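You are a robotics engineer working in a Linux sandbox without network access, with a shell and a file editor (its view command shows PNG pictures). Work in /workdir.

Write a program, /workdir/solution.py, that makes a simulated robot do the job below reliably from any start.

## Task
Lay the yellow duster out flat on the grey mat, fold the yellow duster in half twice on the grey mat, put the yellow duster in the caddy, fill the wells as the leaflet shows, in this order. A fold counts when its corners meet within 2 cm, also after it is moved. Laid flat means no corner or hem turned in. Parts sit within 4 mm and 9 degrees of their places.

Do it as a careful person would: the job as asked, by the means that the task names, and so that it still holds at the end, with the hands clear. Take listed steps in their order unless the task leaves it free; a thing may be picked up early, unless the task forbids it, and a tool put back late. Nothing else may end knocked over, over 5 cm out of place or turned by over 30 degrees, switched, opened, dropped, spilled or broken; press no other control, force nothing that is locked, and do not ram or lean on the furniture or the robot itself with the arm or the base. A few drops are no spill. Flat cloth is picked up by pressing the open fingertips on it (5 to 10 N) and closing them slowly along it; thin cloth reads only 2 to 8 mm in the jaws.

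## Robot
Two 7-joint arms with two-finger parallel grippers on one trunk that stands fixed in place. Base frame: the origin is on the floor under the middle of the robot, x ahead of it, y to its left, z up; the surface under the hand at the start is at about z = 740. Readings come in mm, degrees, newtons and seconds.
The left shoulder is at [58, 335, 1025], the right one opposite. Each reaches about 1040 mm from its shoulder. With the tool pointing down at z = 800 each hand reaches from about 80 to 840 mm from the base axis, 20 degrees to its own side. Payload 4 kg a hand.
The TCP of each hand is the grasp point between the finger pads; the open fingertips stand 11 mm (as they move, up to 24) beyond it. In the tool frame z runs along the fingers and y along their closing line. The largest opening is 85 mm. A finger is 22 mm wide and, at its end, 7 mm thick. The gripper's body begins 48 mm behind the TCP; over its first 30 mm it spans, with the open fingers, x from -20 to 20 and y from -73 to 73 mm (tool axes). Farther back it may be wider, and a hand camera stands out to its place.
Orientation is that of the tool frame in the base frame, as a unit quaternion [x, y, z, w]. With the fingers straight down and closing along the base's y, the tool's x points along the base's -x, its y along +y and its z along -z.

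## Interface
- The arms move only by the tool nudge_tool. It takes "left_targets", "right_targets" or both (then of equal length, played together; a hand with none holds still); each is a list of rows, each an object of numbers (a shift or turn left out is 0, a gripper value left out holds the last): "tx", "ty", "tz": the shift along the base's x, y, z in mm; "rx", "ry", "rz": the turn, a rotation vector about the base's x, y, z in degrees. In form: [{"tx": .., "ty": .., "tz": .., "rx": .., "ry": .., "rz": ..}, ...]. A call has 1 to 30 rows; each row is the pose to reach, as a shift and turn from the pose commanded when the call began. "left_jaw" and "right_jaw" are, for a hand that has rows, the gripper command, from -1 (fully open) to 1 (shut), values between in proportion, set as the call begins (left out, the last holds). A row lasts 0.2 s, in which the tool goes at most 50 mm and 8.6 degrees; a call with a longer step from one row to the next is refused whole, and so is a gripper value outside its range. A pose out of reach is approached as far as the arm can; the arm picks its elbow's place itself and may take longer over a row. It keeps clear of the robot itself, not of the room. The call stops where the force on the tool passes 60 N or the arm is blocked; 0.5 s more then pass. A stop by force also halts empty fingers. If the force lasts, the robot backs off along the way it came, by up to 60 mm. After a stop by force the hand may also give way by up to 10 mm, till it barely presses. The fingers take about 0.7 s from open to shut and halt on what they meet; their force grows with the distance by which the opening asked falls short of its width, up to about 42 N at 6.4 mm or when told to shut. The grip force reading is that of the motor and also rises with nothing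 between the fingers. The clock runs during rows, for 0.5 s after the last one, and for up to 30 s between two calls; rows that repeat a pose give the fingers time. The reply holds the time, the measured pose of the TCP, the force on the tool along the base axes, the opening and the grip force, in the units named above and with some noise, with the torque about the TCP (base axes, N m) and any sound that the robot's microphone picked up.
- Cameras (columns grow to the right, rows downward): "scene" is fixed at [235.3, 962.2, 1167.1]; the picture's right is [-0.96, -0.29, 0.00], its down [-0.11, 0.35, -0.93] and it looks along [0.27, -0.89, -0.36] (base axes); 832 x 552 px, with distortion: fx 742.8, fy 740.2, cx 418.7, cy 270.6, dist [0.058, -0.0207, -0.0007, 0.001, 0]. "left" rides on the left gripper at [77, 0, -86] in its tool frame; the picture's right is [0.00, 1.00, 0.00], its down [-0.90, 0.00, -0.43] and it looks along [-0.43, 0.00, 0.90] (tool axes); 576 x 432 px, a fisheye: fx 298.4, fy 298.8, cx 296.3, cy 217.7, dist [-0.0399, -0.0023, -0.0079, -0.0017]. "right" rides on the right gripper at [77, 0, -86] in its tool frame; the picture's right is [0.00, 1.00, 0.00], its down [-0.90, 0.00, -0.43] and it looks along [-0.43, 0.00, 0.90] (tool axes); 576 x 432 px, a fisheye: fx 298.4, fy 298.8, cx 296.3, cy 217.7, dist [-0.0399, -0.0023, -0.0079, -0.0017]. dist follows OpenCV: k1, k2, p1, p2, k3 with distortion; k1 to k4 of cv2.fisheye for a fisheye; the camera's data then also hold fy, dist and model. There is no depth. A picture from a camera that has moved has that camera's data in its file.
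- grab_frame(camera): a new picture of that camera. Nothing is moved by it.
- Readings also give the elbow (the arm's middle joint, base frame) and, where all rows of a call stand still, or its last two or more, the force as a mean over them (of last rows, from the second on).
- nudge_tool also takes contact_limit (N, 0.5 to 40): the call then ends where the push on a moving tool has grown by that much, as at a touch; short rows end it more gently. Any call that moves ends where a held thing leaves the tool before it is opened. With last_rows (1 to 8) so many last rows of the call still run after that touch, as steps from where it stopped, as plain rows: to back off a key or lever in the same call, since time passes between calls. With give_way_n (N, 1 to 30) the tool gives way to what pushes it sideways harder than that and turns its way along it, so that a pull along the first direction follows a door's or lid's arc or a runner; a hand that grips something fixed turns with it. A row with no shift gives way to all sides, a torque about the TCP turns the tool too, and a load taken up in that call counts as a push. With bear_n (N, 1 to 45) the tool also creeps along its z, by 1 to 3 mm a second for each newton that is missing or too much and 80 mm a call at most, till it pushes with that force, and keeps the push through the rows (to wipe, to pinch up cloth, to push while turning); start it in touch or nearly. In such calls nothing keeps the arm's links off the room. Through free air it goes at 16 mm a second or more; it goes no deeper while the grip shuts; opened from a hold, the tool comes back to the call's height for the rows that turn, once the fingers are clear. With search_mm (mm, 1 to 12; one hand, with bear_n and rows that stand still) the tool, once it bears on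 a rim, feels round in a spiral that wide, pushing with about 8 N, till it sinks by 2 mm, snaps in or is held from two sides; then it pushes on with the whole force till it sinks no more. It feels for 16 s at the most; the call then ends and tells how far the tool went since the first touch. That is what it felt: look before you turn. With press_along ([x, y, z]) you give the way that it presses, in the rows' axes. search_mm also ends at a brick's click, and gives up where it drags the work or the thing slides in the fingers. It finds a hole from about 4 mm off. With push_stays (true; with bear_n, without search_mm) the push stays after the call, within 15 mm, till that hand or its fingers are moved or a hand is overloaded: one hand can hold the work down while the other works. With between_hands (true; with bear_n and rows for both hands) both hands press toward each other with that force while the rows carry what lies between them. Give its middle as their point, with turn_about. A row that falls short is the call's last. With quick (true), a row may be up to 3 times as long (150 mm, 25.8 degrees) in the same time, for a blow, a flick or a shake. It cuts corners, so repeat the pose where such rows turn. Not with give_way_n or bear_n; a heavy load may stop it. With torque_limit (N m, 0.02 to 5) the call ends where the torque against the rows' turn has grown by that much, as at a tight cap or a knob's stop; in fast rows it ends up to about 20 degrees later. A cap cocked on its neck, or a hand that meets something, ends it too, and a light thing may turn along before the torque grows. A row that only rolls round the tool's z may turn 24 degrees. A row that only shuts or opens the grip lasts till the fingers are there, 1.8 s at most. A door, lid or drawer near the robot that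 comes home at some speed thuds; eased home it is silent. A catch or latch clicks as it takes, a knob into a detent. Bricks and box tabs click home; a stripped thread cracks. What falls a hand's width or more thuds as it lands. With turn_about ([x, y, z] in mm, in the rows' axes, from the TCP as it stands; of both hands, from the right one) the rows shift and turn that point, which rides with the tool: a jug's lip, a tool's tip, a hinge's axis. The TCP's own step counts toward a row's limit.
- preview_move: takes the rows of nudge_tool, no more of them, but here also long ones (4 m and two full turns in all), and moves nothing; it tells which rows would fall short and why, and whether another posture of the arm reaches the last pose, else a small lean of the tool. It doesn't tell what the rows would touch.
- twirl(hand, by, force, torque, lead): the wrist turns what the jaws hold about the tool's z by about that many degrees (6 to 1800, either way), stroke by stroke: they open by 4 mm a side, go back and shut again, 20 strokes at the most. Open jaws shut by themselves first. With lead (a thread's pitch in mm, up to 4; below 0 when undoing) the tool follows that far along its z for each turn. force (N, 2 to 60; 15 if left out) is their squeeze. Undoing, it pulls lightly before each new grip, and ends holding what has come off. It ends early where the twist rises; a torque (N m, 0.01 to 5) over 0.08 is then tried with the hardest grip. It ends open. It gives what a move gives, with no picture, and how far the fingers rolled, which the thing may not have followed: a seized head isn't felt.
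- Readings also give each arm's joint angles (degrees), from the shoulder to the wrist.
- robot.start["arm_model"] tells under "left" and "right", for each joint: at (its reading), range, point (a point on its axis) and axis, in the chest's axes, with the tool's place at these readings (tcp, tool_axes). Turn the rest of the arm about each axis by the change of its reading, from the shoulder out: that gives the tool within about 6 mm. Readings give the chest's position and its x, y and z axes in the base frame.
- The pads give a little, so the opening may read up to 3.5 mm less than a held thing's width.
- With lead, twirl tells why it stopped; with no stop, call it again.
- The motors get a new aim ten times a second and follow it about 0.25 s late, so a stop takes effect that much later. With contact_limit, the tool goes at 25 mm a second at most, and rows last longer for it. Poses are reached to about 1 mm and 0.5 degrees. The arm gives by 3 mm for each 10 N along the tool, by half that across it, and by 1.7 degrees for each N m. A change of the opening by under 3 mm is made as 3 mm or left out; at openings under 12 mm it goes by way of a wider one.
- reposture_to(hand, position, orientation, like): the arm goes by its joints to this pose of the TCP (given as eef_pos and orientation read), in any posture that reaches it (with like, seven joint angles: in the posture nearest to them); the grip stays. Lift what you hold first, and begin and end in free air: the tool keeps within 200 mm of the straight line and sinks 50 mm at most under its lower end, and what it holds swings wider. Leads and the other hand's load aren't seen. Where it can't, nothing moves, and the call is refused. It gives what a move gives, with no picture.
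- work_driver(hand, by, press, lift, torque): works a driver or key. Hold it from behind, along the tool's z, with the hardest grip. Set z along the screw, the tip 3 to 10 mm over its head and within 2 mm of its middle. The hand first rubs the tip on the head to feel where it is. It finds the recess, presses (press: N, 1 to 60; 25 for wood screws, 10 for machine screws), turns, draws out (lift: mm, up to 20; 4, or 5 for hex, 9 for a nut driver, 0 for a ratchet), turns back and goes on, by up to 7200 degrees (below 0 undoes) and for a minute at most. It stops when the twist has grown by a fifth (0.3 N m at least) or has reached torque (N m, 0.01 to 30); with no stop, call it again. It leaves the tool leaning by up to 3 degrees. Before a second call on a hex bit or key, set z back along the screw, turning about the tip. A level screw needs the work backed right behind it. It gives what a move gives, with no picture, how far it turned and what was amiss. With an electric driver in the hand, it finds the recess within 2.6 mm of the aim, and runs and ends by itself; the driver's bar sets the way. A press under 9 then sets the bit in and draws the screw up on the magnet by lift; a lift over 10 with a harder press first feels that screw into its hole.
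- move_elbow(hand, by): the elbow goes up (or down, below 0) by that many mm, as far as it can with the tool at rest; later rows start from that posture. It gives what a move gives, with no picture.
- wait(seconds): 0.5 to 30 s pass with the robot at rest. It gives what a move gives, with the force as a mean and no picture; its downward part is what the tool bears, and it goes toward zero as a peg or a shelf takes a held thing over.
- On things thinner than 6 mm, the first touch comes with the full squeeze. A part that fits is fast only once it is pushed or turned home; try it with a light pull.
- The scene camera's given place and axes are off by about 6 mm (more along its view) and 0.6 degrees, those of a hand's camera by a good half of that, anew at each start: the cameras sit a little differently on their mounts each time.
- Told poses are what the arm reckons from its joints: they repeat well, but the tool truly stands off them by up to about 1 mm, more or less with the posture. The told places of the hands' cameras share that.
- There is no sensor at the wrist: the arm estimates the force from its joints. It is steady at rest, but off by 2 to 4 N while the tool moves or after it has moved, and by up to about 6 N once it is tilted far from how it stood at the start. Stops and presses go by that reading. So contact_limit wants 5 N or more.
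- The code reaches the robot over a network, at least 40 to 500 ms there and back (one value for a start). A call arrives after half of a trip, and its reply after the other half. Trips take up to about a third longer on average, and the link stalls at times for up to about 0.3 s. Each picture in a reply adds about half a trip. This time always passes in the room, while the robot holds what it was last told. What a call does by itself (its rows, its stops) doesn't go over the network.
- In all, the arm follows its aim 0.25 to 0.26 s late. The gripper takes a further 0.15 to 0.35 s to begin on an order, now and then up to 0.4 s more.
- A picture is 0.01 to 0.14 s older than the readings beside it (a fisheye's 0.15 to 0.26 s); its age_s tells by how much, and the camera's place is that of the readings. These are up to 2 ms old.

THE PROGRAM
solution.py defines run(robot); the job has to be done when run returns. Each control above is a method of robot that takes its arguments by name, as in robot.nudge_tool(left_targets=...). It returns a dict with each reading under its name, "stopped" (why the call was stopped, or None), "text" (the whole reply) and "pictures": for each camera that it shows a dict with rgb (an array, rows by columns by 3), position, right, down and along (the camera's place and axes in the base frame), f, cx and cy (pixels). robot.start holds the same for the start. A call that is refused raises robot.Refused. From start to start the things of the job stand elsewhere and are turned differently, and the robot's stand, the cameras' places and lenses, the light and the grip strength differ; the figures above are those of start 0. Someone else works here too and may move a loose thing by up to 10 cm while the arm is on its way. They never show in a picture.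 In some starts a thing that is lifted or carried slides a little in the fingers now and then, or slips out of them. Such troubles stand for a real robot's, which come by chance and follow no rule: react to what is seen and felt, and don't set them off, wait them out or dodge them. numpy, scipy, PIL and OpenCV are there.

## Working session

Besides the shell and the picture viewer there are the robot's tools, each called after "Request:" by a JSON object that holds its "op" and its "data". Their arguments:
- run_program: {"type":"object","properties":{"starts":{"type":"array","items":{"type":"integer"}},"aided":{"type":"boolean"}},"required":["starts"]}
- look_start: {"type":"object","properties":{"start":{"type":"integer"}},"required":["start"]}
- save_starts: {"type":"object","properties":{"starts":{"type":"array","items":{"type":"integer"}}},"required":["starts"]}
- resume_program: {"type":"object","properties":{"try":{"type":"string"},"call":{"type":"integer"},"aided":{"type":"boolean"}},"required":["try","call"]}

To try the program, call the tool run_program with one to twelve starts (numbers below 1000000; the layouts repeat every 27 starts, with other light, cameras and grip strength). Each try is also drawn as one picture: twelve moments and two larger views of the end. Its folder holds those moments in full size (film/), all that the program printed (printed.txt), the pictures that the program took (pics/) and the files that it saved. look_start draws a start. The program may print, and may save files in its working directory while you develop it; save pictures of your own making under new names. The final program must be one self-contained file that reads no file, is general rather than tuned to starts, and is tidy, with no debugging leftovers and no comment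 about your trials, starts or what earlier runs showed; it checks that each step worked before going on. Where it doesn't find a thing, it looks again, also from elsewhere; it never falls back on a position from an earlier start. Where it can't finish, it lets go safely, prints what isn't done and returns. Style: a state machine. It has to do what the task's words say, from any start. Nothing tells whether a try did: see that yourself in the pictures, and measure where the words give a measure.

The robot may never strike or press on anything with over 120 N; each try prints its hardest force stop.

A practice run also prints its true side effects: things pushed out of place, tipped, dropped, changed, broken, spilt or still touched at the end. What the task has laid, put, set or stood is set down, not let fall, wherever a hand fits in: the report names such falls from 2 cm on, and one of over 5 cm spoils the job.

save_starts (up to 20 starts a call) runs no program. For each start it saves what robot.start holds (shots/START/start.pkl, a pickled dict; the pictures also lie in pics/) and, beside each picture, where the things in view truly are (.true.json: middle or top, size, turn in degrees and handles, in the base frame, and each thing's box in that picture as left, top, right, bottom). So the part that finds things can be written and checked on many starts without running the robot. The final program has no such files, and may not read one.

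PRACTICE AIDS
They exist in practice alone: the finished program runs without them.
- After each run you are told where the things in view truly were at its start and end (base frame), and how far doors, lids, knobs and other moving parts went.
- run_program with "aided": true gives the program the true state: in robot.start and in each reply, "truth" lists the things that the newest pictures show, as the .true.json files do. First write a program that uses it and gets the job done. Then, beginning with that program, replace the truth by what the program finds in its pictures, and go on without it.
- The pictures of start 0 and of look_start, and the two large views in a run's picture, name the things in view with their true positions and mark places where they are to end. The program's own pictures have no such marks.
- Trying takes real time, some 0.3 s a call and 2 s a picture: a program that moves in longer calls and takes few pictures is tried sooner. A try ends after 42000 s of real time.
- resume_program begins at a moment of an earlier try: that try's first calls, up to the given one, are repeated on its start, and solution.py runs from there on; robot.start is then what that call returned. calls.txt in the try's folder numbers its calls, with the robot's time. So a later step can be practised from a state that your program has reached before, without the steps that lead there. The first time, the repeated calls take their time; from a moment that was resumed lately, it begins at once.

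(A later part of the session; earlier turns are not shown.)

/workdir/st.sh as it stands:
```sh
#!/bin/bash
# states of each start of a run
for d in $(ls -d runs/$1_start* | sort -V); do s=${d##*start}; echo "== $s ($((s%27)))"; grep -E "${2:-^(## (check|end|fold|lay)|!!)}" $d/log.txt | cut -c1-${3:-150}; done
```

Request:
{"op": "run_program", "data": {"starts": [54,58,69,73,65,62], "aided": true}}

```text
start 54: the program ran to its end; ended at 101 s after 43 calls; force stops 0; side effects: sk cloth is still touched; picture: runs/068_start54/film.png
truly, at the start (base frame, mm): yellow duster middle [739.0, -464.0, 741.0], its own corners [[927.0, -582.0, 741.0], [858.0, -287.0, 742.0], [562.0, -350.0, 744.0], [630.0, -644.0, 738.0]], 100% lying open; grey mat top [545.0, -169.0, 744.0], turned -91.0 degrees; caddy top [466.0, 158.0, 746.0], turned -89.0 degrees; caddy middle [515.0, 159.0, 755.0], turned -89.0 degrees; silver paint bottle middle [384.0, 324.0, 783.0], turned 54.0 degrees; gold paint bottle middle [563.0, 388.0, 783.0], turned -92.0 degrees; black paint bottle middle [565.0, 322.0, 783.0], turned 179.0 degrees; white glue bottle middle [426.0, 380.0, 792.0], turned -155.0 degrees; red paint dauber middle [505.0, 299.0, 776.0], turned -138.0 degrees; blue paint dauber middle [513.0, 457.0, 751.0], turned 176.0 degrees; green paint dauber middle [411.0, 445.0, 770.0], turned -172.0 degrees; orange paint dauber middle [483.0, 378.0, 776.0], turned -108.0 degrees; grey mat middle [545.0, -169.0, 742.0], turned -91.0 degrees; bottle board middle [523.0, 361.0, 743.0], turned -93.0 degrees
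truly, at the end (base frame, mm): yellow duster middle [733.0, -445.0, 742.0], its own corners [[931.0, -541.0, 741.0], [835.0, -304.0, 741.0], [565.0, -348.0, 763.0], [642.0, -633.0, 741.0]], 97% lying open; grey mat top [545.0, -169.0, 744.0], turned -91.0 degrees; caddy top [466.0, 158.0, 746.0], turned -89.0 degrees; caddy middle [515.0, 159.0, 755.0], turned -89.0 degrees; silver paint bottle middle [384.0, 324.0, 783.0], turned 54.0 degrees; gold paint bottle middle [563.0, 388.0, 783.0], turned -92.0 degrees; black paint bottle middle [565.0, 322.0, 783.0], turned 179.0 degrees; white glue bottle middle [426.0, 380.0, 792.0], turned -155.0 degrees; red paint dauber middle [505.0, 299.0, 776.0], turned -138.0 degrees; blue paint dauber middle [513.0, 457.0, 751.0], turned 176.0 degrees; green paint dauber middle [411.0, 445.0, 770.0], turned -172.0 degrees; orange paint dauber middle [483.0, 378.0, 776.0], turned -108.0 degrees; grey mat middle [545.0, -169.0, 742.0], turned -91.0 degrees
lay_flat: the left hand does not hold the duster

start 58: the program ran to its end; ended at 90 s after 33 calls; force stops 0; side effects: sk cloth is still touched; picture: runs/068_start58/film.png
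truly, at the start (base frame, mm): yellow duster middle [841.0, -373.0, 740.0], its own corners [[994.0, -533.0, 741.0], [1001.0, -231.0, 742.0], [698.0, -218.0, 741.0], [691.0, -520.0, 741.0]], 100% lying open; grey mat top [635.0, -36.0, 744.0], turned -90.0 degrees; caddy top [581.0, 270.0, 746.0], turned -90.0 degrees; caddy middle [630.0, 270.0, 755.0], turned -90.0 degrees; silver paint bottle middle [824.0, 425.0, 755.0], turned 91.0 degrees; gold paint bottle middle [724.0, 511.0, 783.0], turned 77.0 degrees; black paint bottle middle [653.0, 533.0, 783.0], turned -126.0 degrees; white glue bottle middle [486.0, 496.0, 792.0], turned 146.0 degrees; red paint dauber middle [534.0, 386.0, 770.0], turned 103.0 degrees; blue paint dauber middle [526.0, 446.0, 776.0], turned 13.0 degrees; green paint dauber middle [452.0, 444.0, 751.0], turned -96.0 degrees; orange paint dauber middle [694.0, 387.0, 770.0], turned 22.0 degrees; bottle board middle [630.0, 470.0, 743.0], turned -90.0 degrees; grey mat middle [635.0, -36.0, 742.0], turned -90.0 degrees; caddy leaflet middle [950.0, 232.0, 873.0], turned -93.0 degrees
truly, at the end (base frame, mm): yellow duster middle [850.0, -361.0, 742.0], its own corners [[1016.0, -504.0, 741.0], [970.0, -240.0, 741.0], [706.0, -216.0, 741.0], [712.0, -517.0, 741.0]], 96% lying open; grey mat top [635.0, -36.0, 744.0], turned -90.0 degrees; caddy top [581.0, 270.0, 746.0], turned -90.0 degrees; caddy middle [630.0, 270.0, 755.0], turned -90.0 degrees; silver paint bottle middle [824.0, 425.0, 755.0], turned 91.0 degrees; gold paint bottle middle [724.0, 511.0, 783.0], turned 77.0 degrees; black paint bottle middle [653.0, 533.0, 783.0], turned -126.0 degrees; white glue bottle middle [486.0, 496.0, 792.0], turned 146.0 degrees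; red paint dauber middle [534.0, 386.0, 770.0], turned 103.0 degrees; blue paint dauber middle [526.0, 446.0, 776.0], turned 13.0 degrees; green paint dauber middle [452.0, 444.0, 751.0], turned -96.0 degrees; orange paint dauber middle [694.0, 387.0, 770.0], turned 22.0 degrees; grey mat middle [635.0, -36.0, 742.0], turned -90.0 degrees
lay_flat: reposture_to was refused: it found no way there; nothing moved

start 69: the program ran to its end; ended at 99 s after 45 calls; force stops 0; side effects: sk cloth is still touched; picture: runs/068_start69/film.png
truly, at the start (base frame, mm): yellow duster middle [539.0, -368.0, 741.0], its own corners [[748.0, -438.0, 741.0], [611.0, -168.0, 745.0], [339.0, -302.0, 741.0], [476.0, -543.0, 709.0]], 100% lying open; grey mat top [432.0, -71.0, 744.0], turned -90.0 degrees; caddy top [392.0, 263.0, 746.0], turned -91.0 degrees; caddy middle [441.0, 262.0, 755.0], turned -91.0 degrees; silver paint bottle middle [409.0, 580.0, 755.0], turned -2.0 degrees; gold paint bottle middle [552.0, 576.0, 755.0], turned -5.0 degrees; black paint bottle middle [471.0, 589.0, 755.0], turned 178.0 degrees; white glue bottle middle [524.0, 471.0, 792.0], turned -59.0 degrees; red paint dauber middle [610.0, 406.0, 751.0], turned 89.0 degrees; blue paint dauber middle [447.0, 476.0, 776.0], turned -124.0 degrees; green paint dauber middle [341.0, 441.0, 776.0], turned 83.0 degrees; orange paint dauber middle [302.0, 582.0, 751.0], turned -178.0 degrees; grey mat middle [432.0, -71.0, 742.0], turned -90.0 degrees; bottle board middle [430.0, 470.0, 743.0], turned -90.0 degrees; caddy leaflet middle [761.0, 240.0, 873.0], turned -87.0 degrees
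truly, at the end (base frame, mm): yellow duster middle [351.0, -268.0, 874.0], its own corners [[467.0, -336.0, 741.0], [317.0, -196.0, 795.0], [328.0, -225.0, 1030.0], [312.0, -208.0, 802.0]], 20% lying open; grey mat top [432.0, -71.0, 744.0], turned -90.0 degrees; caddy top [392.0, 263.0, 746.0], turned -91.0 degrees; caddy middle [441.0, 262.0, 755.0], turned -91.0 degrees; silver paint bottle middle [409.0, 580.0, 755.0], turned -2.0 degrees; gold paint bottle middle [552.0, 576.0, 755.0], turned -5.0 degrees; black paint bottle middle [471.0, 589.0, 755.0], turned 178.0 degrees; white glue bottle middle [524.0, 471.0, 792.0], turned -59.0 degrees; red paint dauber middle [610.0, 406.0, 751.0], turned 89.0 degrees; blue paint dauber middle [447.0, 476.0, 776.0], turned -124.0 degrees; green paint dauber middle [341.0, 441.0, 776.0], turned 83.0 degrees; orange paint dauber middle [302.0, 582.0, 751.0], turned -178.0 degrees; grey mat middle [432.0, -71.0, 742.0], turned -90.0 degrees
lay_flat: the right hand does not hold the duster

start 73: the program ran to its end; ended at 173 s after 86 calls; force stops 0; side effects: none; picture: runs/068_start73/film.png
truly, at the start (base frame, mm): yellow duster middle [697.0, -361.0, 740.0], its own corners [[893.0, -461.0, 741.0], [796.0, -174.0, 742.0], [508.0, -271.0, 741.0], [620.0, -462.0, 753.0]], 99% lying open; grey mat top [545.0, -10.0, 744.0], turned -91.0 degrees; caddy top [478.0, 308.0, 746.0], turned -91.0 degrees; caddy middle [527.0, 307.0, 755.0], turned -91.0 degrees; silver paint bottle middle [575.0, 460.0, 783.0], turned -141.0 degrees; gold paint bottle middle [688.0, 628.0, 755.0], turned -18.0 degrees; black paint bottle middle [490.0, 525.0, 783.0], turned 73.0 degrees; white glue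 bottle middle [737.0, 480.0, 757.0], turned 93.0 degrees; red paint dauber middle [538.0, 433.0, 751.0], turned 64.0 degrees; blue paint dauber middle [425.0, 527.0, 776.0], turned -22.0 degrees; green paint dauber middle [632.0, 546.0, 776.0], turned -180.0 degrees; orange paint dauber middle [345.0, 501.0, 751.0], turned -89.0 degrees; bottle board middle [530.0, 520.0, 743.0], turned -90.0 degrees; grey mat middle [545.0, -10.0, 742.0], turned -91.0 degrees; caddy leaflet middle [866.0, 366.0, 873.0], turned -96.0 degrees
truly, at the end (base frame, mm): yellow duster middle [425.0, -51.0, 748.0], its own corners [[355.0, -206.0, 741.0], [384.0, 34.0, 753.0], [351.0, 94.0, 741.0], [364.0, -202.0, 743.0]], 51% lying open; grey mat top [545.0, -10.0, 744.0], turned -91.0 degrees; caddy top [478.0, 308.0, 746.0], turned -91.0 degrees; caddy middle [527.0, 307.0, 755.0], turned -91.0 degrees; silver paint bottle middle [575.0, 460.0, 783.0], turned -141.0 degrees; gold paint bottle middle [688.0, 628.0, 755.0], turned -18.0 degrees; black paint bottle middle [490.0, 525.0, 783.0], turned 73.0 degrees; white glue bottle middle [737.0, 480.0, 757.0], turned 93.0 degrees; red paint dauber middle [538.0, 433.0, 751.0], turned 64.0 degrees; blue paint dauber middle [425.0, 527.0, 776.0], turned -22.0 degrees; green paint dauber middle [632.0, 546.0, 776.0], turned -180.0 degrees; orange paint dauber middle [345.0, 501.0, 751.0], turned -89.0 degrees; grey mat middle [545.0, -10.0, 742.0], turned -91.0 degrees
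fold_twice: reposture_to was refused: it found no way there; nothing moved

start 65: the program ran to its end; ended at 96 s after 45 calls; force stops 0; side effects: sk cloth is still touched; picture: runs/068_start65/film.png
truly, at the start (base frame, mm): yellow duster middle [735.0, -456.0, 741.0], its own corners [[940.0, -537.0, 741.0], [815.0, -262.0, 742.0], [538.0, -385.0, 741.0], [680.0, -541.0, 749.0]], 98% lying open; grey mat top [595.0, -101.0, 744.0], turned -86.0 degrees; caddy top [531.0, 220.0, 746.0], turned -90.0 degrees; caddy middle [580.0, 220.0, 755.0], turned -90.0 degrees; silver paint bottle middle [399.0, 395.0, 755.0], turned -94.0 degrees; gold paint bottle middle [690.0, 476.0, 783.0], turned -159.0 degrees; black paint bottle middle [716.0, 368.0, 783.0], turned -123.0 degrees; white glue bottle middle [648.0, 557.0, 757.0], turned -7.0 degrees; red paint dauber middle [423.0, 445.0, 770.0], turned -60.0 degrees; blue paint dauber middle [628.0, 443.0, 776.0], turned 170.0 degrees; green paint dauber middle [520.0, 338.0, 769.0], turned 103.0 degrees; orange paint dauber middle [580.0, 337.0, 770.0], turned 56.0 degrees; bottle board middle [595.0, 421.0, 743.0], turned -93.0 degrees; grey mat middle [595.0, -101.0, 742.0], turned -86.0 degrees; caddy leaflet middle [908.0, 171.0, 873.0], turned -87.0 degrees
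truly, at the end (base frame, mm): yellow duster middle [608.0, -285.0, 908.0], its own corners [[757.0, -298.0, 754.0], [723.0, -264.0, 971.0], [502.0, -259.0, 1027.0], [462.0, -311.0, 786.0]], 18% lying open; grey mat top [595.0, -101.0, 744.0], turned -86.0 degrees; caddy top [531.0, 220.0, 746.0], turned -90.0 degrees; caddy middle [580.0, 220.0, 755.0], turned -90.0 degrees; silver paint bottle middle [399.0, 395.0, 755.0], turned -94.0 degrees; gold paint bottle middle [690.0, 476.0, 783.0], turned -159.0 degrees; black paint bottle middle [716.0, 368.0, 783.0], turned -123.0 degrees; white glue bottle middle [648.0, 557.0, 757.0], turned -7.0 degrees; red paint dauber middle [423.0, 445.0, 770.0], turned -60.0 degrees; blue paint dauber middle [628.0, 443.0, 776.0], turned 170.0 degrees; green paint dauber middle [520.0, 338.0, 769.0], turned 103.0 degrees; orange paint dauber middle [580.0, 337.0, 770.0], turned 56.0 degrees; grey mat middle [595.0, -101.0, 742.0], turned -86.0 degrees
lay_flat: a move with the duster was stopped: out of reach

start 62: the program crashed; ended at 123 s after 51 calls; force stops 0; side effects: none; picture: runs/068_start62/film.png
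truly, at the start (base frame, mm): yellow duster middle [806.0, -322.0, 741.0], its own corners [[1006.0, -413.0, 741.0], [899.0, -130.0, 742.0], [618.0, -243.0, 741.0], [726.0, -499.0, 765.0]], 100% lying open; grey mat top [632.0, -6.0, 744.0], turned -91.0 degrees; caddy top [561.0, 310.0, 746.0], turned -87.0 degrees; caddy middle [610.0, 313.0, 755.0], turned -87.0 degrees; silver paint bottle middle [665.0, 536.0, 783.0], turned -173.0 degrees; gold paint bottle middle [767.0, 496.0, 783.0], turned -158.0 degrees; black paint bottle middle [643.0, 587.0, 783.0], turned 135.0 degrees; white glue bottle middle [618.0, 492.0, 792.0], turned -92.0 degrees; red paint dauber middle [442.0, 541.0, 751.0], turned 89.0 degrees; blue paint dauber middle [574.0, 434.0, 751.0], turned -114.0 degrees; green paint dauber middle [720.0, 442.0, 766.0], turned -137.0 degrees; orange paint dauber middle [553.0, 528.0, 776.0], turned -152.0 degrees; bottle board middle [623.0, 524.0, 743.0], turned -87.0 degrees; grey mat middle [632.0, -6.0, 742.0], turned -91.0 degrees
truly, at the end (base frame, mm): yellow duster middle [634.0, -5.0, 746.0], its own corners [[789.0, -160.0, 745.0], [768.0, 122.0, 745.0], [494.0, 151.0, 745.0], [487.0, -148.0, 747.0]], 96% lying open; grey mat top [632.0, -6.0, 744.0], turned -91.0 degrees; caddy top [561.0, 310.0, 746.0], turned -87.0 degrees; caddy middle [610.0, 313.0, 755.0], turned -87.0 degrees; silver paint bottle middle [665.0, 536.0, 783.0], turned -173.0 degrees; gold paint bottle middle [767.0, 496.0, 783.0], turned -158.0 degrees; black paint bottle middle [643.0, 587.0, 783.0], turned 135.0 degrees; white glue bottle middle [618.0, 492.0, 792.0], turned -92.0 degrees; red paint dauber middle [442.0, 541.0, 751.0], turned 89.0 degrees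; blue paint dauber middle [574.0, 434.0, 751.0], turned -114.0 degrees; green paint dauber middle [720.0, 442.0, 766.0], turned -137.0 degrees; orange paint dauber middle [553.0, 528.0, 776.0], turned -152.0 degrees; grey mat middle [632.0, -6.0, 742.0], turned -91.0 degrees
Traceback (most recent call last):
  File "solution.py", line 893, in run
    JOB=Job(Spy(robot)); JOB.run(); log('## end',JOB.rig.robot.n,rel())
                         ~~~~~~~^^
  File "solution.py", line 843, in run
    state = state()
  File "solution.py", line 880, in g
    try: return f(self,*a,**k)
                ~^^^^^^^^^^^^^
  File "solution.py", line 738, in fold_once
    middles = {LEFT: (corners[1] + corners[2]) / 2, RIGHT: (corners[0] + corners[3]) / 2}
                      ~~~~~~~~~~~^~~~~~~~~~~~
TypeError: unsupported operand type(s) for +: 'float' and 'NoneType'
```

```bash
cd /workdir; bash st.sh 068 '^(## (end|fold|lay)|!!)'
```

```text
== 54 (0)
## lay_flat 13 [[391, -403, -3], [315, -110, -2], [21, -179, 0], [95, -472, -6]] top 2 open 1.00
!! lay_flat the left hand does not hold the duster
## end 43 [[394, -362, -3], [293, -127, -3], [24, -177, 19], [107, -461, -3]] top 21 open 0.97
== 58 (4)
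## lay_flat 13 [[358, -497, -3], [365, -195, -2], [62, -182, -3], [55, -484, -3]] top -1 open 1.00
!! lay_flat reposture_to was refused: it found no way there; nothing moved
## end 32 [[380, -468, -3], [334, -204, -3], [70, -180, -3], [76, -481, -3]] top 18 open 0.96
== 62 (8)
## lay_flat 13 [[380, -401, -3], [269, -120, -2], [-10, -237, -3], [102, -492, 21]] top 21 open 1.00
## fold_once 51 [[159, -151, 1], [133, 130, 1], [-141, 154, 1], [-143, -145, 3]] top 24 open 0.96
== 65 (11)
## lay_flat 13 [[317, -456, -3], [210, -174, -2], [-74, -279, -3], [58, -444, 5]] top 10 open 0.98
!! lay_flat a move with the duster was stopped: out of reach
## end 45 [[150, -204, 10], [119, -169, 227], [-102, -151, 283], [-146, -199, 43]] top 308 open 0.17
== 69 (15)
## lay_flat 13 [[317, -366, -3], [179, -97, 1], [-93, -231, -3], [45, -472, -35]] top 2 open 1.00
!! lay_flat the right hand does not hold the duster
## end 45 [[36, -265, -3], [-118, -122, 52], [-104, -154, 287], [-124, -137, 59]] top 314 open 0.20
== 73 (19)
## lay_flat 13 [[358, -442, -3], [255, -157, -2], [-31, -261, -3], [85, -449, 9]] top 9 open 0.99
## fold_once 52 [[162, -151, 1], [140, 80, 1], [-94, 153, 1], [-137, -133, 1]] top 24 open 0.86
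## fold_twice 80 [[-186, -199, -3], [-162, 41, 9], [-196, 100, -3], [-177, -195, -1]] top 21 open 0.51
!! fold_twice reposture_to was refused: it found no way there; nothing moved
## end 85 [[-186, -199, -3], [-162, 41, 9], [-196, 100, -3], [-177, -195, -1]] top 21 open 0.51
```

```bash
cd /workdir; for s in 54 58 69 65; do echo "== $s"; sed -n '/## lay_flat/,$p' runs/068_start$s/log.txt | awk '{k=$0; if (NR<7 || /w0\.|w1\.[0-9] |w2\.[0-9] |repos|!!/ ) print}' | cut -c1-230 | tail -n 14; done
```

```text
== 54
## lay_flat 13 [[391, -403, -3], [315, -110, -2], [21, -179, 0], [95, -472, -6]] top 2 open 1.00
14 nudge t49 l p[524, -42, 951] F[-1, -1, 1] w85.1 g0 q[-8, 39, -42, 103, -41, 22, 92]  
15 nudge t54 r p[858, -323, 835] F[-1, -1, 3] w46.4 g0 q[-2, 73, -9, 21, 5, 71, 12]  
16 look right [[391, -403, -3], [315, -110, -2], [21, -179, 0], [95, -472, -6]] top 2 open 1.00
17 nudge t56 r p[856, -321, 769] F[0, 0, 2] w46.4 g0 q[-3, 75, -9, 27, 5, 62, 12]  
18 nudge t57 r p[856, -322, 765] F[-1, 0, 5] w46.4 g0 q[-3, 75, -9, 28, 5, 61, 12]  
27 nudge t78 r p[857, -322, 768] F[-1, -2, 5] w2.5 g6 q[-3, 75, -8, 29, 5, 61, 11]  
28 nudge t79 r p[857, -322, 768] F[-1, -2, 5] w2.5 g6 q[-3, 75, -8, 29, 5, 61, 11]  
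29 nudge t80 r p[836, -326, 773] F[0, 0, 2] w2.1 g3 q[-4, 70, -9, 40, 6, 55, 11]  
42 nudge t100 l p[597, -348, 765] F[2, -1, 4] w0.0 g29 q[36, 75, -20, 50, -34, 21, 71]  
43 nudge t101 l p[597, -348, 765] F[2, -1, 4] w0.0 g30 q[36, 75, -20, 50, -34, 21, 71]  
!! lay_flat the left hand does not hold the duster
== 58
## lay_flat 13 [[358, -497, -3], [365, -195, -2], [62, -182, -3], [55, -484, -3]] top -1 open 1.00
14 nudge t52 l p[616, 90, 950] F[-1, 2, 0] w85.3 g0 q[-13, 48, -27, 75, -32, 61, 103]  
15 nudge t57 r p[980, -265, 835] F[1, 0, 0] w46.4 g0 q[6, 76, 2, 25, 7, 37, -13]  
16 look right [[358, -497, -3], [365, -195, -2], [62, -182, -3], [55, -484, -3]] top -1 open 1.00
17 nudge t59 r p[979, -266, 768] F[-2, 0, 2] w46.4 g0 q[6, 81, 3, 26, 8, 31, -15]  
18 nudge t61 r p[979, -266, 764] F[-1, 0, 2] w46.4 g0 q[6, 81, 3, 26, 8, 31, -15]  
30 nudge t84 r p[959, -264, 769] F[-1, -1, 2] w1.7 g30 q[7, 76, 4, 37, 8, 26, -16]  
!! lay_flat reposture_to was refused: it found no way there; nothing moved
== 69
## lay_flat 13 [[317, -366, -3], [179, -97, 1], [-93, -231, -3], [45, -472, -35]] top 2 open 1.00
14 nudge t47 l p[404, 4, 951] F[0, 0, 2] w85.2 g0 q[-27, 41, -78, 133, -57, -19, 96]  
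15 nudge t51 r p[622, -201, 835] F[0, -1, -1] w46.4 g0 q[10, 42, -2, 88, -2, 41, 16]  
16 look right [[317, -366, -3], [179, -97, 1], [-93, -231, -3], [45, -472, -35]] top 2 open 1.00
17 nudge t53 r p[620, -201, 768] F[-2, -1, 1] w46.4 g0 q[10, 48, -2, 90, -2, 32, 16]  
18 nudge t54 r p[620, -201, 767] F[-3, -1, 7] w46.8 g1 q[10, 48, -2, 90, -2, 32, 16]  
29 nudge t72 r p[600, -203, 774] F[0, -1, -2] w0.0 g20 q[9, 46, -4, 94, -2, 32, 17] stopped in row 1 (right hand): the held thing left the tool; the commanded pose is now the measured one 
43 nudge t94 l p[373, -292, 765] F[1, 1, 4] w2.0 g5 q[29, 76, -59, 101, -39, -47, 81]  
44 nudge t95 l p[373, -292, 765] F[1, 1, 4] w2.0 g4 q[29, 76, -59, 101, -39, -47, 81]  
45 nudge t99 l p[337, -235, 1067] F[-1, 0, 2] w2.0 g5 q[6, 52, -89, 94, -118, -40, 167] r p[575, -248, 1029] F[0, 0, 0] w0.0 g19 q[14, 23, 7, 81, -1, 66, -8]  
!! lay_flat the right hand does not hold the duster
== 65
## lay_flat 13 [[317, -456, -3], [210, -174, -2], [-74, -279, -3], [58, -444, 5]] top 10 open 0.98
14 nudge t46 l p[567, -79, 951] F[0, 0, -1] w85.1 g0 q[1, 40, -38, 99, -35, 12, 75]  
15 nudge t50 r p[823, -297, 835] F[0, 0, 0] w46.4 g0 q[-2, 69, -11, 29, 6, 71, 22]  
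16 look right [[317, -456, -3], [210, -174, -2], [-74, -279, -3], [58, -444, 5]] top 10 open 0.98
17 nudge t52 r p[822, -296, 768] F[-1, -1, 2] w46.1 g0 q[-3, 73, -13, 32, 9, 64, 21]  
18 nudge t53 r p[822, -297, 764] F[-1, 0, 4] w46.4 g0 q[-2, 73, -13, 33, 9, 63, 21]  
30 nudge t70 r p[804, -305, 767] F[-1, -1, 2] w1.9 g24 q[-4, 69, -13, 42, 9, 59, 20]  
45 nudge t96 l p[510, -269, 1060] F[2, 0, -2] w1.9 g24 q[33, 41, -16, 63, -30, 45, 60] r p[748, -268, 1028] F[-1, 0, -1] w1.6 g24 q[3, 48, -8, 37, 6, 83, -4]  
!! lay_flat a move with the duster was stopped: out of reach
```

```bash
cd /workdir; ls; wc -l src/*.py dev/*.py; cat src/a_geometry.py src/b_robot.py
```

```text
__pycache__
build.py
crop.py
dev
devlib.py
lib.py
mont.py
pics
pics.py
pr.sh
runs
shots
solution.py
src
st.sh
start0
sv.py
truth.py
v
   90 src/a_geometry.py
  303 src/b_robot.py
  127 src/c_mat.py
   53 src/d_duster.py
  226 src/h_cloth.py
   41 src/y_job.py
   41 dev/log.py
   36 dev/survey.py
  917 total
"""Lay out and fold the duster, put it in the caddy, then fill the caddy's wells.

Units are mm, degrees and newtons, in the robot's base frame unless a Frame is named.
A pose is a pair: the place of the TCP and the tool's rotation matrix.
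"""
import itertools
import time
from dataclasses import dataclass

import cv2
import numpy as np
from scipy.ndimage import gaussian_filter1d
from scipy.optimize import least_squares
from scipy.spatial.transform import Rotation

LEFT, RIGHT = HANDS = ("left", "right")
UP = np.array([0.0, 0.0, 1.0])
FINGERS_DOWN = np.diag([-1.0, 1.0, -1.0])
TABLE_Z = 740.0


class Setback(Exception):
    """A step did not have the result it should have."""


# ---------------------------------------------------------------- geometry

def norm(v):
    return np.linalg.norm(v, axis=-1)


def unit(v):
    v = np.asarray(v, float)
    return v / np.maximum(norm(v), 1e-9)[..., None]


def level(v):
    return np.asarray(v, float) * [1, 1, 0]


def wrap(angle, low=-180.0):
    return (angle - low) % 360 + low


def heading(v):
    return np.degrees(np.arctan2(v[1], v[0]))


def toward(angle):
    return np.array([np.cos(np.radians(angle)), np.sin(np.radians(angle)), 0.0])


def turn(rotvec):
    """Rotation matrix of a rotation vector in degrees."""
    return cv2.Rodrigues(np.radians(np.asarray(rotvec, float)))[0]


def rotvec(matrix):
    return Rotation.from_matrix(matrix).as_rotvec(degrees=True)


def attitude(yaw, lean=(0.0, 0.0, 0.0)):
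    """Tool rotation: yaw about the vertical, then the fingers lean along a level vector of degrees."""
    return turn(np.cross(lean, UP)) @ turn(UP * yaw) @ FINGERS_DOWN


def yaw_and_lean(tool):
    lean = unit(level(tool[:, 2])) * np.degrees(np.arccos(np.clip(-tool[2, 2], -1, 1)))
    return heading(-(turn(np.cross(UP, lean)) @ tool)[:, 0]), lean


class Frame:
    """A level frame on the table."""

    def __init__(self, origin, yaw):
        self.origin, self.yaw = np.array(origin, float), float(yaw)
        self.ex, self.ey = toward(yaw), toward(yaw + 90)
        self.axes = np.array([self.ex, self.ey, UP])

    def at(self, x, y, z=0.0):
        return self.origin + x * self.ex + y * self.ey + z * UP

    def world(self, points):
        return self.origin + np.asarray(points, float) @ self.axes

    def local(self, points):
        return (np.asarray(points, float) - self.origin) @ self.axes.T

    def tool(self, yaw, lean_x=0.0, lean_y=0.0):
        return attitude(self.yaw + yaw, lean_x * self.ex + lean_y * self.ey)
# ---------------------------------------------------------------- gripper and cameras

CAMERA_AT = np.array([77.0, 0.0, -86.0])
CAMERA_AXES = turn([0, -25.5, 0]) @ turn([0, 0, 90])
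CLEAR_SIGHT = np.array([-0.26, 0.0, 0.966])
TABLE_TINT = np.array([-0.41, -0.05])


def tip_length(opening):
    """How far the fingertips stand beyond the TCP."""
    return np.interp(opening, [0, 25, 35, 45, 60, 85], [24.2, 24, 23.1, 22, 18.8, 11])


def tips_on(point, tool, opening):
    """The pose that has the fingertips' lowest edge at the point."""
    return point - tool[:, 2] * tip_length(opening) + tool[:, 0] * np.clip(8 * tool[2, 0], -1, 1) * 11, tool


def tips_at(point, tool, opening=0.0):
    """The pose that has the middle between the fingertips at the point."""
    return point - tool[:, 2] * tip_length(opening), tool


def finger_boxes(opening):
    """The fingers, their links and the palm as boxes in the tool frame: lowest and highest corner."""
    pad, tip = opening / 2, tip_length(opening)
    side = np.array([[[-11, pad, tip - 9], [11, pad + 7, tip]],
                     [[-11, pad, tip - 37], [11, pad + 14, tip - 9]],
                     [[-20, min(pad, 22), -48], [20, pad + 13, tip - 36]],
                     [[-14, pad, -48], [14, min(pad + 36, 73), tip - 36]],
                     [[-14, pad, -48], [14, min(pad + 54, 73), tip - 54]]])
    return np.concatenate([side, side * [1, -1, 1], [[[-20, -73, -92], [20, 73, -48]]]])


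class Camera:
    """What has been learnt about a hand's camera: its mount error and its colour cast."""

    def __init__(self):
        self.mount, self.gains = np.zeros(6), np.ones(3, np.float32)

    def balance(self, views):
        """Set the gains so that the table, the greenest wide thing in view, gets its proper tint."""
        tints = np.concatenate([view.tint[view.clear & (view.rgb[..., 1] > 60)][::7] for view in views])
        green = np.array([np.percentile(tints[:, 0], 6), TABLE_TINT[1]])
        for radius in (0.2, 0.12, 0.08, 0.08):
            green = np.median(tints[norm(tints - green) < radius], axis=0)
        self.gains[::2] *= np.exp(TABLE_TINT - green)
        for view in views:
            view.develop()


class View:
    """A picture of a hand's camera, with the pose and the opening of that hand."""

    def __init__(self, picture, camera, pose, opening):
        self.raw, self.camera, self.opening = picture["rgb"], camera, opening
        self.focal = np.array([picture["f"], picture["fy"]])
        self.centre = np.array([picture["cx"], picture["cy"]])
        self.dist = np.array(picture["dist"], float)
        u, _, vt = np.linalg.svd(np.array([picture[k] for k in ("right", "down", "along")]).T + pose[1] @ CAMERA_AXES / 2)
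        self.told_place, self.told_axes = (picture["position"] + pose[0] + pose[1] @ CAMERA_AT) / 2, u @ vt
        tool = self.told_axes @ CAMERA_AXES.T
        self.pose = self.told_place - tool @ CAMERA_AT, tool
        self.develop()

    def develop(self):
        """Balanced colours, their tint (logs of red and blue over green) and the pixels clear of the hand."""
        self.rgb = (np.float32(self.raw) + 8) * self.camera.gains - 8
        logs = np.log(cv2.GaussianBlur(self.rgb, (0, 0), 0.8) + 8)
        self.tint = logs[..., ::2] - logs[..., 1:2]
        hidden = np.full(self.rgb.shape[:2], 1, np.uint8)
        cv2.circle(hidden, tuple(int(v) for v in self.centre), int(self.focal[0] * 0.97), 0, -1)
        for box in finger_boxes(self.opening):
            corners = self.pose[0] + np.array(list(itertools.product(*box.T))) @ self.pose[1].T
            cv2.fillConvexPoly(hidden, cv2.convexHull(np.int32(self.project(corners))), 1)
        hidden[:2] = hidden[-2:] = 1
        self.clear = cv2.dilate(hidden, np.ones((7, 7), np.uint8)) == 0

    def placed(self, mount=None):
        mount = self.camera.mount if mount is None else mount
        return self.told_place + self.told_axes @ mount[:3], self.told_axes @ turn(mount[3:])

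    def bent(self, angle):
        k, a2 = self.dist, angle * angle
        return angle * (1 + a2 * (k[0] + a2 * (k[1] + a2 * (k[2] + a2 * k[3]))))

    def project(self, points):
        place, axes = self.placed()
        q = (np.asarray(points, float) - place) @ axes
        radius = np.hypot(q[..., 0], q[..., 1]) + 1e-9
        angle = np.arctan2(radius, q[..., 2])
        spread = np.where(angle < 1.25, self.bent(angle), angle) / radius
        return q[..., :2] * spread[..., None] * self.focal + self.centre

    def rays(self, pixels, mount=None):
        q = (np.asarray(pixels, float) - self.centre) / self.focal
        radius = norm(q) + 1e-9
        angle = radius.copy()
        for _ in range(6):
            angle += radius - self.bent(angle)
        place, axes = self.placed(mount)
        rays = np.concatenate([q * (np.sin(angle) / radius)[..., None], np.cos(angle)[..., None]], -1)
        return place, rays @ axes.T

    def ground(self, pixels, z, mount=None):
        """Where the pixels' rays meet the level z."""
        place, rays = self.rays(pixels, mount)
        return place + rays * ((z - place[2]) / np.minimum(rays[..., 2], -1e-3))[..., None]

    def sample(self, points, *images):
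        """For each image its values at the pixels of the points; zero outside the picture."""
        pixels = np.float32(self.project(points))
        grid = pixels.reshape(len(pixels), -1, 2)
        return [cv2.remap(np.float32(image), grid, None, cv2.INTER_LINEAR).reshape(pixels.shape[:-1] + image.shape[2:])
                for image in images]


# ---------------------------------------------------------------- arms

TRAVEL_Z = TABLE_Z + 140


class Arm:
    """Closed-form joint angles of an arm, to judge reach and to choose a posture."""

    def __init__(self, start, hand):
        model = start["arm_model"][hand]
        points, axes = np.array(model["point"], float), unit(model["axis"])
        tcp, self.tool = np.array(model["tcp"], float), np.array(model["tool_axes"], float).T
        for i in range(6, -1, -1):
            back = turn(-axes[i] * model["at"][i])
            points[i:], tcp = (points[i:] - points[i]) @ back.T + points[i], back @ (tcp - points[i]) + points[i]
            axes[i:], self.tool = axes[i:] @ back.T, back @ self.tool
        self.signs, self.ranges = np.sign(axes.sum(1)), np.array(model["range"], float)
        self.shoulder = points[1] + start["chest position"]
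        self.upper, self.fore, self.hand = np.diff([*points[1::2, 2], tcp[2]])

    def reach(self, pose):
        """From the shoulder to the wrist."""
        return pose[0] - self.hand * pose[1][:, 2] - self.shoulder

    def joints(self, pose, swivel=0.0):
        reach = self.reach(pose)
        way, span = unit(reach), np.clip(norm(reach), 150, self.upper + self.fore - 0.1)
        along = (self.upper ** 2 + span ** 2 - self.fore ** 2) / (2 * span)
        elbow = way * along + turn(way * swivel) @ unit(UP - way * way[2]) * np.sqrt(self.upper ** 2 - along ** 2)
        angles, frame = [], np.eye(3)
        for limb in (elbow, way * span - elbow, pose[1][:, 2]):
            x, y, z = frame.T @ unit(limb)
            swing, bend = np.degrees([np.arctan2(y, x), np.arccos(np.clip(z, -1, 1))])
            if len(angles) == 4 and abs(swing) > 90:
                swing, bend = wrap(swing + 180), -bend
            frame = frame @ turn(UP * swing) @ turn([0, bend, 0])
            angles += [swing, bend]
        return np.array(angles + [heading((frame.T @ pose[1] @ self.tool.T)[:, 0])]) * self.signs

    def slack(self, pose):
        """Degrees left to the nearest limit; a stretched arm counts as one."""
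        joints = self.joints(pose)
        return min(np.min(joints - self.ranges[:, 0]), np.min(self.ranges[:, 1] - joints), joints[3] - 20)

    def wound_yaw(self, pose, joints=None):
        """The pose's yaw, counted on through whole turns as the wrist has to make them."""
        cut = heading(self.reach(pose))
        if joints is not None:
            angles = np.array(joints) * self.signs
            cut -= angles[6] + angles[4] * np.cos(np.radians(angles[5]))
        return wrap(yaw_and_lean(pose[1])[0], cut)


class Rig:
    """The robot, with its latest readings and moves given as poses."""

    def __init__(self, robot):
        self.robot, self.reading = robot, robot.start
        self.arms = {hand: Arm(robot.start, hand) for hand in HANDS}
        self.cameras = {hand: Camera() for hand in HANDS}

    def call(self, control, **arguments):
        try:
            self.reading = getattr(self.robot, control)(**arguments)
        except self.robot.Refused as refusal:
            raise Setback(f"{control} was refused: {refusal}") from None
        return self.reading["stopped"]

    def pose(self, hand):
        return (np.array(self.reading[hand + "_eef_pos"], float),
                Rotation.from_quat(self.reading[hand + "_orientation"]).as_matrix())

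    def opening(self, hand):
        return self.reading[hand + "_width"]

    def force(self, hand):
        return np.array(self.reading[hand + "_wrist_force"], float)

    def view(self, hand, picture):
        return View(picture, self.cameras[hand], self.pose(hand), self.opening(hand))

    def look(self, hand):
        time.sleep(0.4)
        return self.view(hand, self.robot.grab_frame(camera=hand)["pictures"][hand])

    def rows(self, hand, path):
        place, tool = self.pose(hand)
        rows, last = [], np.zeros(3)
        for point, rotation in path:
            spin = rotvec(rotation @ tool.T)
            last = spin - 360 * unit(spin) if norm(spin) > 90 and spin @ last < 0 else spin
            rows.append(dict(zip(("tx", "ty", "tz", "rx", "ry", "rz"), map(float, [*(point - place), *last]))))
        return rows

    def nudge(self, rows, jaws=None, **options):
        options.update({hand + "_targets": rows[hand] for hand in rows})
        options.update({hand + "_jaw": float(np.clip(1 - opening / 42.5, -1, 1)) for hand, opening in (jaws or {}).items()})
        return self.call("nudge_tool", **options)

    def hold(self, hands, jaws=None, rows=1, **options):
        return self.nudge({hand: [{"tz": 0.0}] * rows for hand in hands}, jaws, **options)

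    def paths(self, goals, step, swing, unwind):
        """Poses in small steps through each hand's goals, all hands reaching theirs together."""
        def state(hand, pose, last_yaw):
            yaw, lean = yaw_and_lean(pose[1])
            return np.r_[pose[0], lean, self.arms[hand].wound_yaw(pose) if unwind else wrap(yaw, last_yaw - 180)]

        goals = {hand: goal if isinstance(goal, list) else [goal] for hand, goal in goals.items()}
        now, paths = {}, {hand: [] for hand in goals}
        for hand in goals:
            now[hand] = state(hand, self.pose(hand), 0)
            now[hand][6] = self.arms[hand].wound_yaw(self.pose(hand), self.reading[hand + "_joint angles"])
        for leg in zip(*goals.values()):
            ways = {hand: state(hand, pose, now[hand][6]) - now[hand] for hand, pose in zip(goals, leg)}
            count = int(max(max(norm(way[:3]) / step, norm(way[3:]) / swing) for way in ways.values())) + 1
            for hand, way in ways.items():
                states = [now[hand] + way * (k + 1) / count for k in range(count)]
                paths[hand] += [(s[:3], attitude(s[6], s[3:6])) for s in states]
                now[hand] = states[-1]
        return paths

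    def miss(self, hand, pose):
        place, tool = self.pose(hand)
        return max(norm(place - pose[0]), 2 * norm(rotvec(tool @ pose[1].T)))

    def move(self, goals, jaws=None, step=40.0, swing=7.5, unwind=False, **options):
        """Move through the goals. Returns why the robot stopped, if it did."""
        paths = self.paths(goals, step, swing, unwind)
        for first in range(0, len(next(iter(paths.values()))), 30):
            parts = {hand: path[first:first + 30] for hand, path in paths.items()}
            stopped = self.nudge({hand: self.rows(hand, part) for hand, part in parts.items()}, jaws, **options)
            if stopped:
                return stopped
            if "bear_n" not in options and any(self.miss(hand, part[-1]) > 8 for hand, part in parts.items()):
                return "out of reach"
            jaws = None
        return None

    def shift(self, shifts, **options):
        return self.move({hand: (self.pose(hand)[0] + by, self.pose(hand)[1]) for hand, by in shifts.items()}, **options)

    def repose(self, hand, pose):
        """Go to the pose by the joints, into the posture with the elbow up."""
        return self.call("reposture_to", hand=hand, position=pose[0].tolist(), like=self.arms[hand].joints(pose).tolist(),
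                         orientation=Rotation.from_matrix(pose[1]).as_quat().tolist())

    def go(self, goals, **options):
        stopped = self.move(goals, **options)
        if stopped:
            raise Setback(f"a move was stopped: {stopped}")

    def fly(self, goals, jaws=None, height=TRAVEL_Z):
        """Go to the goals through free air: up, across and down."""
        def raised(pose):
            return np.r_[pose[0][:2], max(pose[0][2], height)], pose[1]

        legs = {hand: [raised(self.pose(hand)), raised(goal), goal] for hand, goal in goals.items()}
        if self.move(legs, jaws, step=45, swing=8, unwind=True):
            for hand, goal in goals.items():
                if self.miss(hand, goal) > 8:
                    self.move({hand: raised(self.pose(hand))})
                    self.repose(hand, raised(goal))
            self.go(goals, jaws=jaws)

    def roomy(self, hand, choices, poses_of, slack=4.0):
        """The first choice whose poses leave the arm that much slack, else the one that leaves most."""
        def least(choice):
            return min(self.arms[hand].slack(pose) for pose in poses_of(choice))

        for choice in choices:
            if least(choice) >= slack:
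                return choice
        return max(choices, key=least)

    def viewpoint(self, hand, target, yaw, distance, lean=(0.0, 0.0, 0.0)):
        """A pose in easy reach from which the camera has the target clear of the fingers."""
        outward = unit(level(target - self.arms[hand].shoulder))
        tools = [attitude(yaw + twist, lean + extra * outward) for extra, twist in
                 sorted(itertools.product(range(-20, 50, 5), range(-45, 46, 15)), key=lambda o: 3 * abs(o[0]) + abs(o[1]))]
        poses = [(target - tool @ (distance * CLEAR_SIGHT + CAMERA_AT), tool) for tool in tools]
        return self.roomy(hand, poses, lambda pose: [pose], 15)

    def look_at(self, hand, target, yaw, distance, lean=(0.0, 0.0, 0.0)):
        self.fly({hand: self.viewpoint(hand, target, yaw, distance, lean)})
        return self.look(hand)
```

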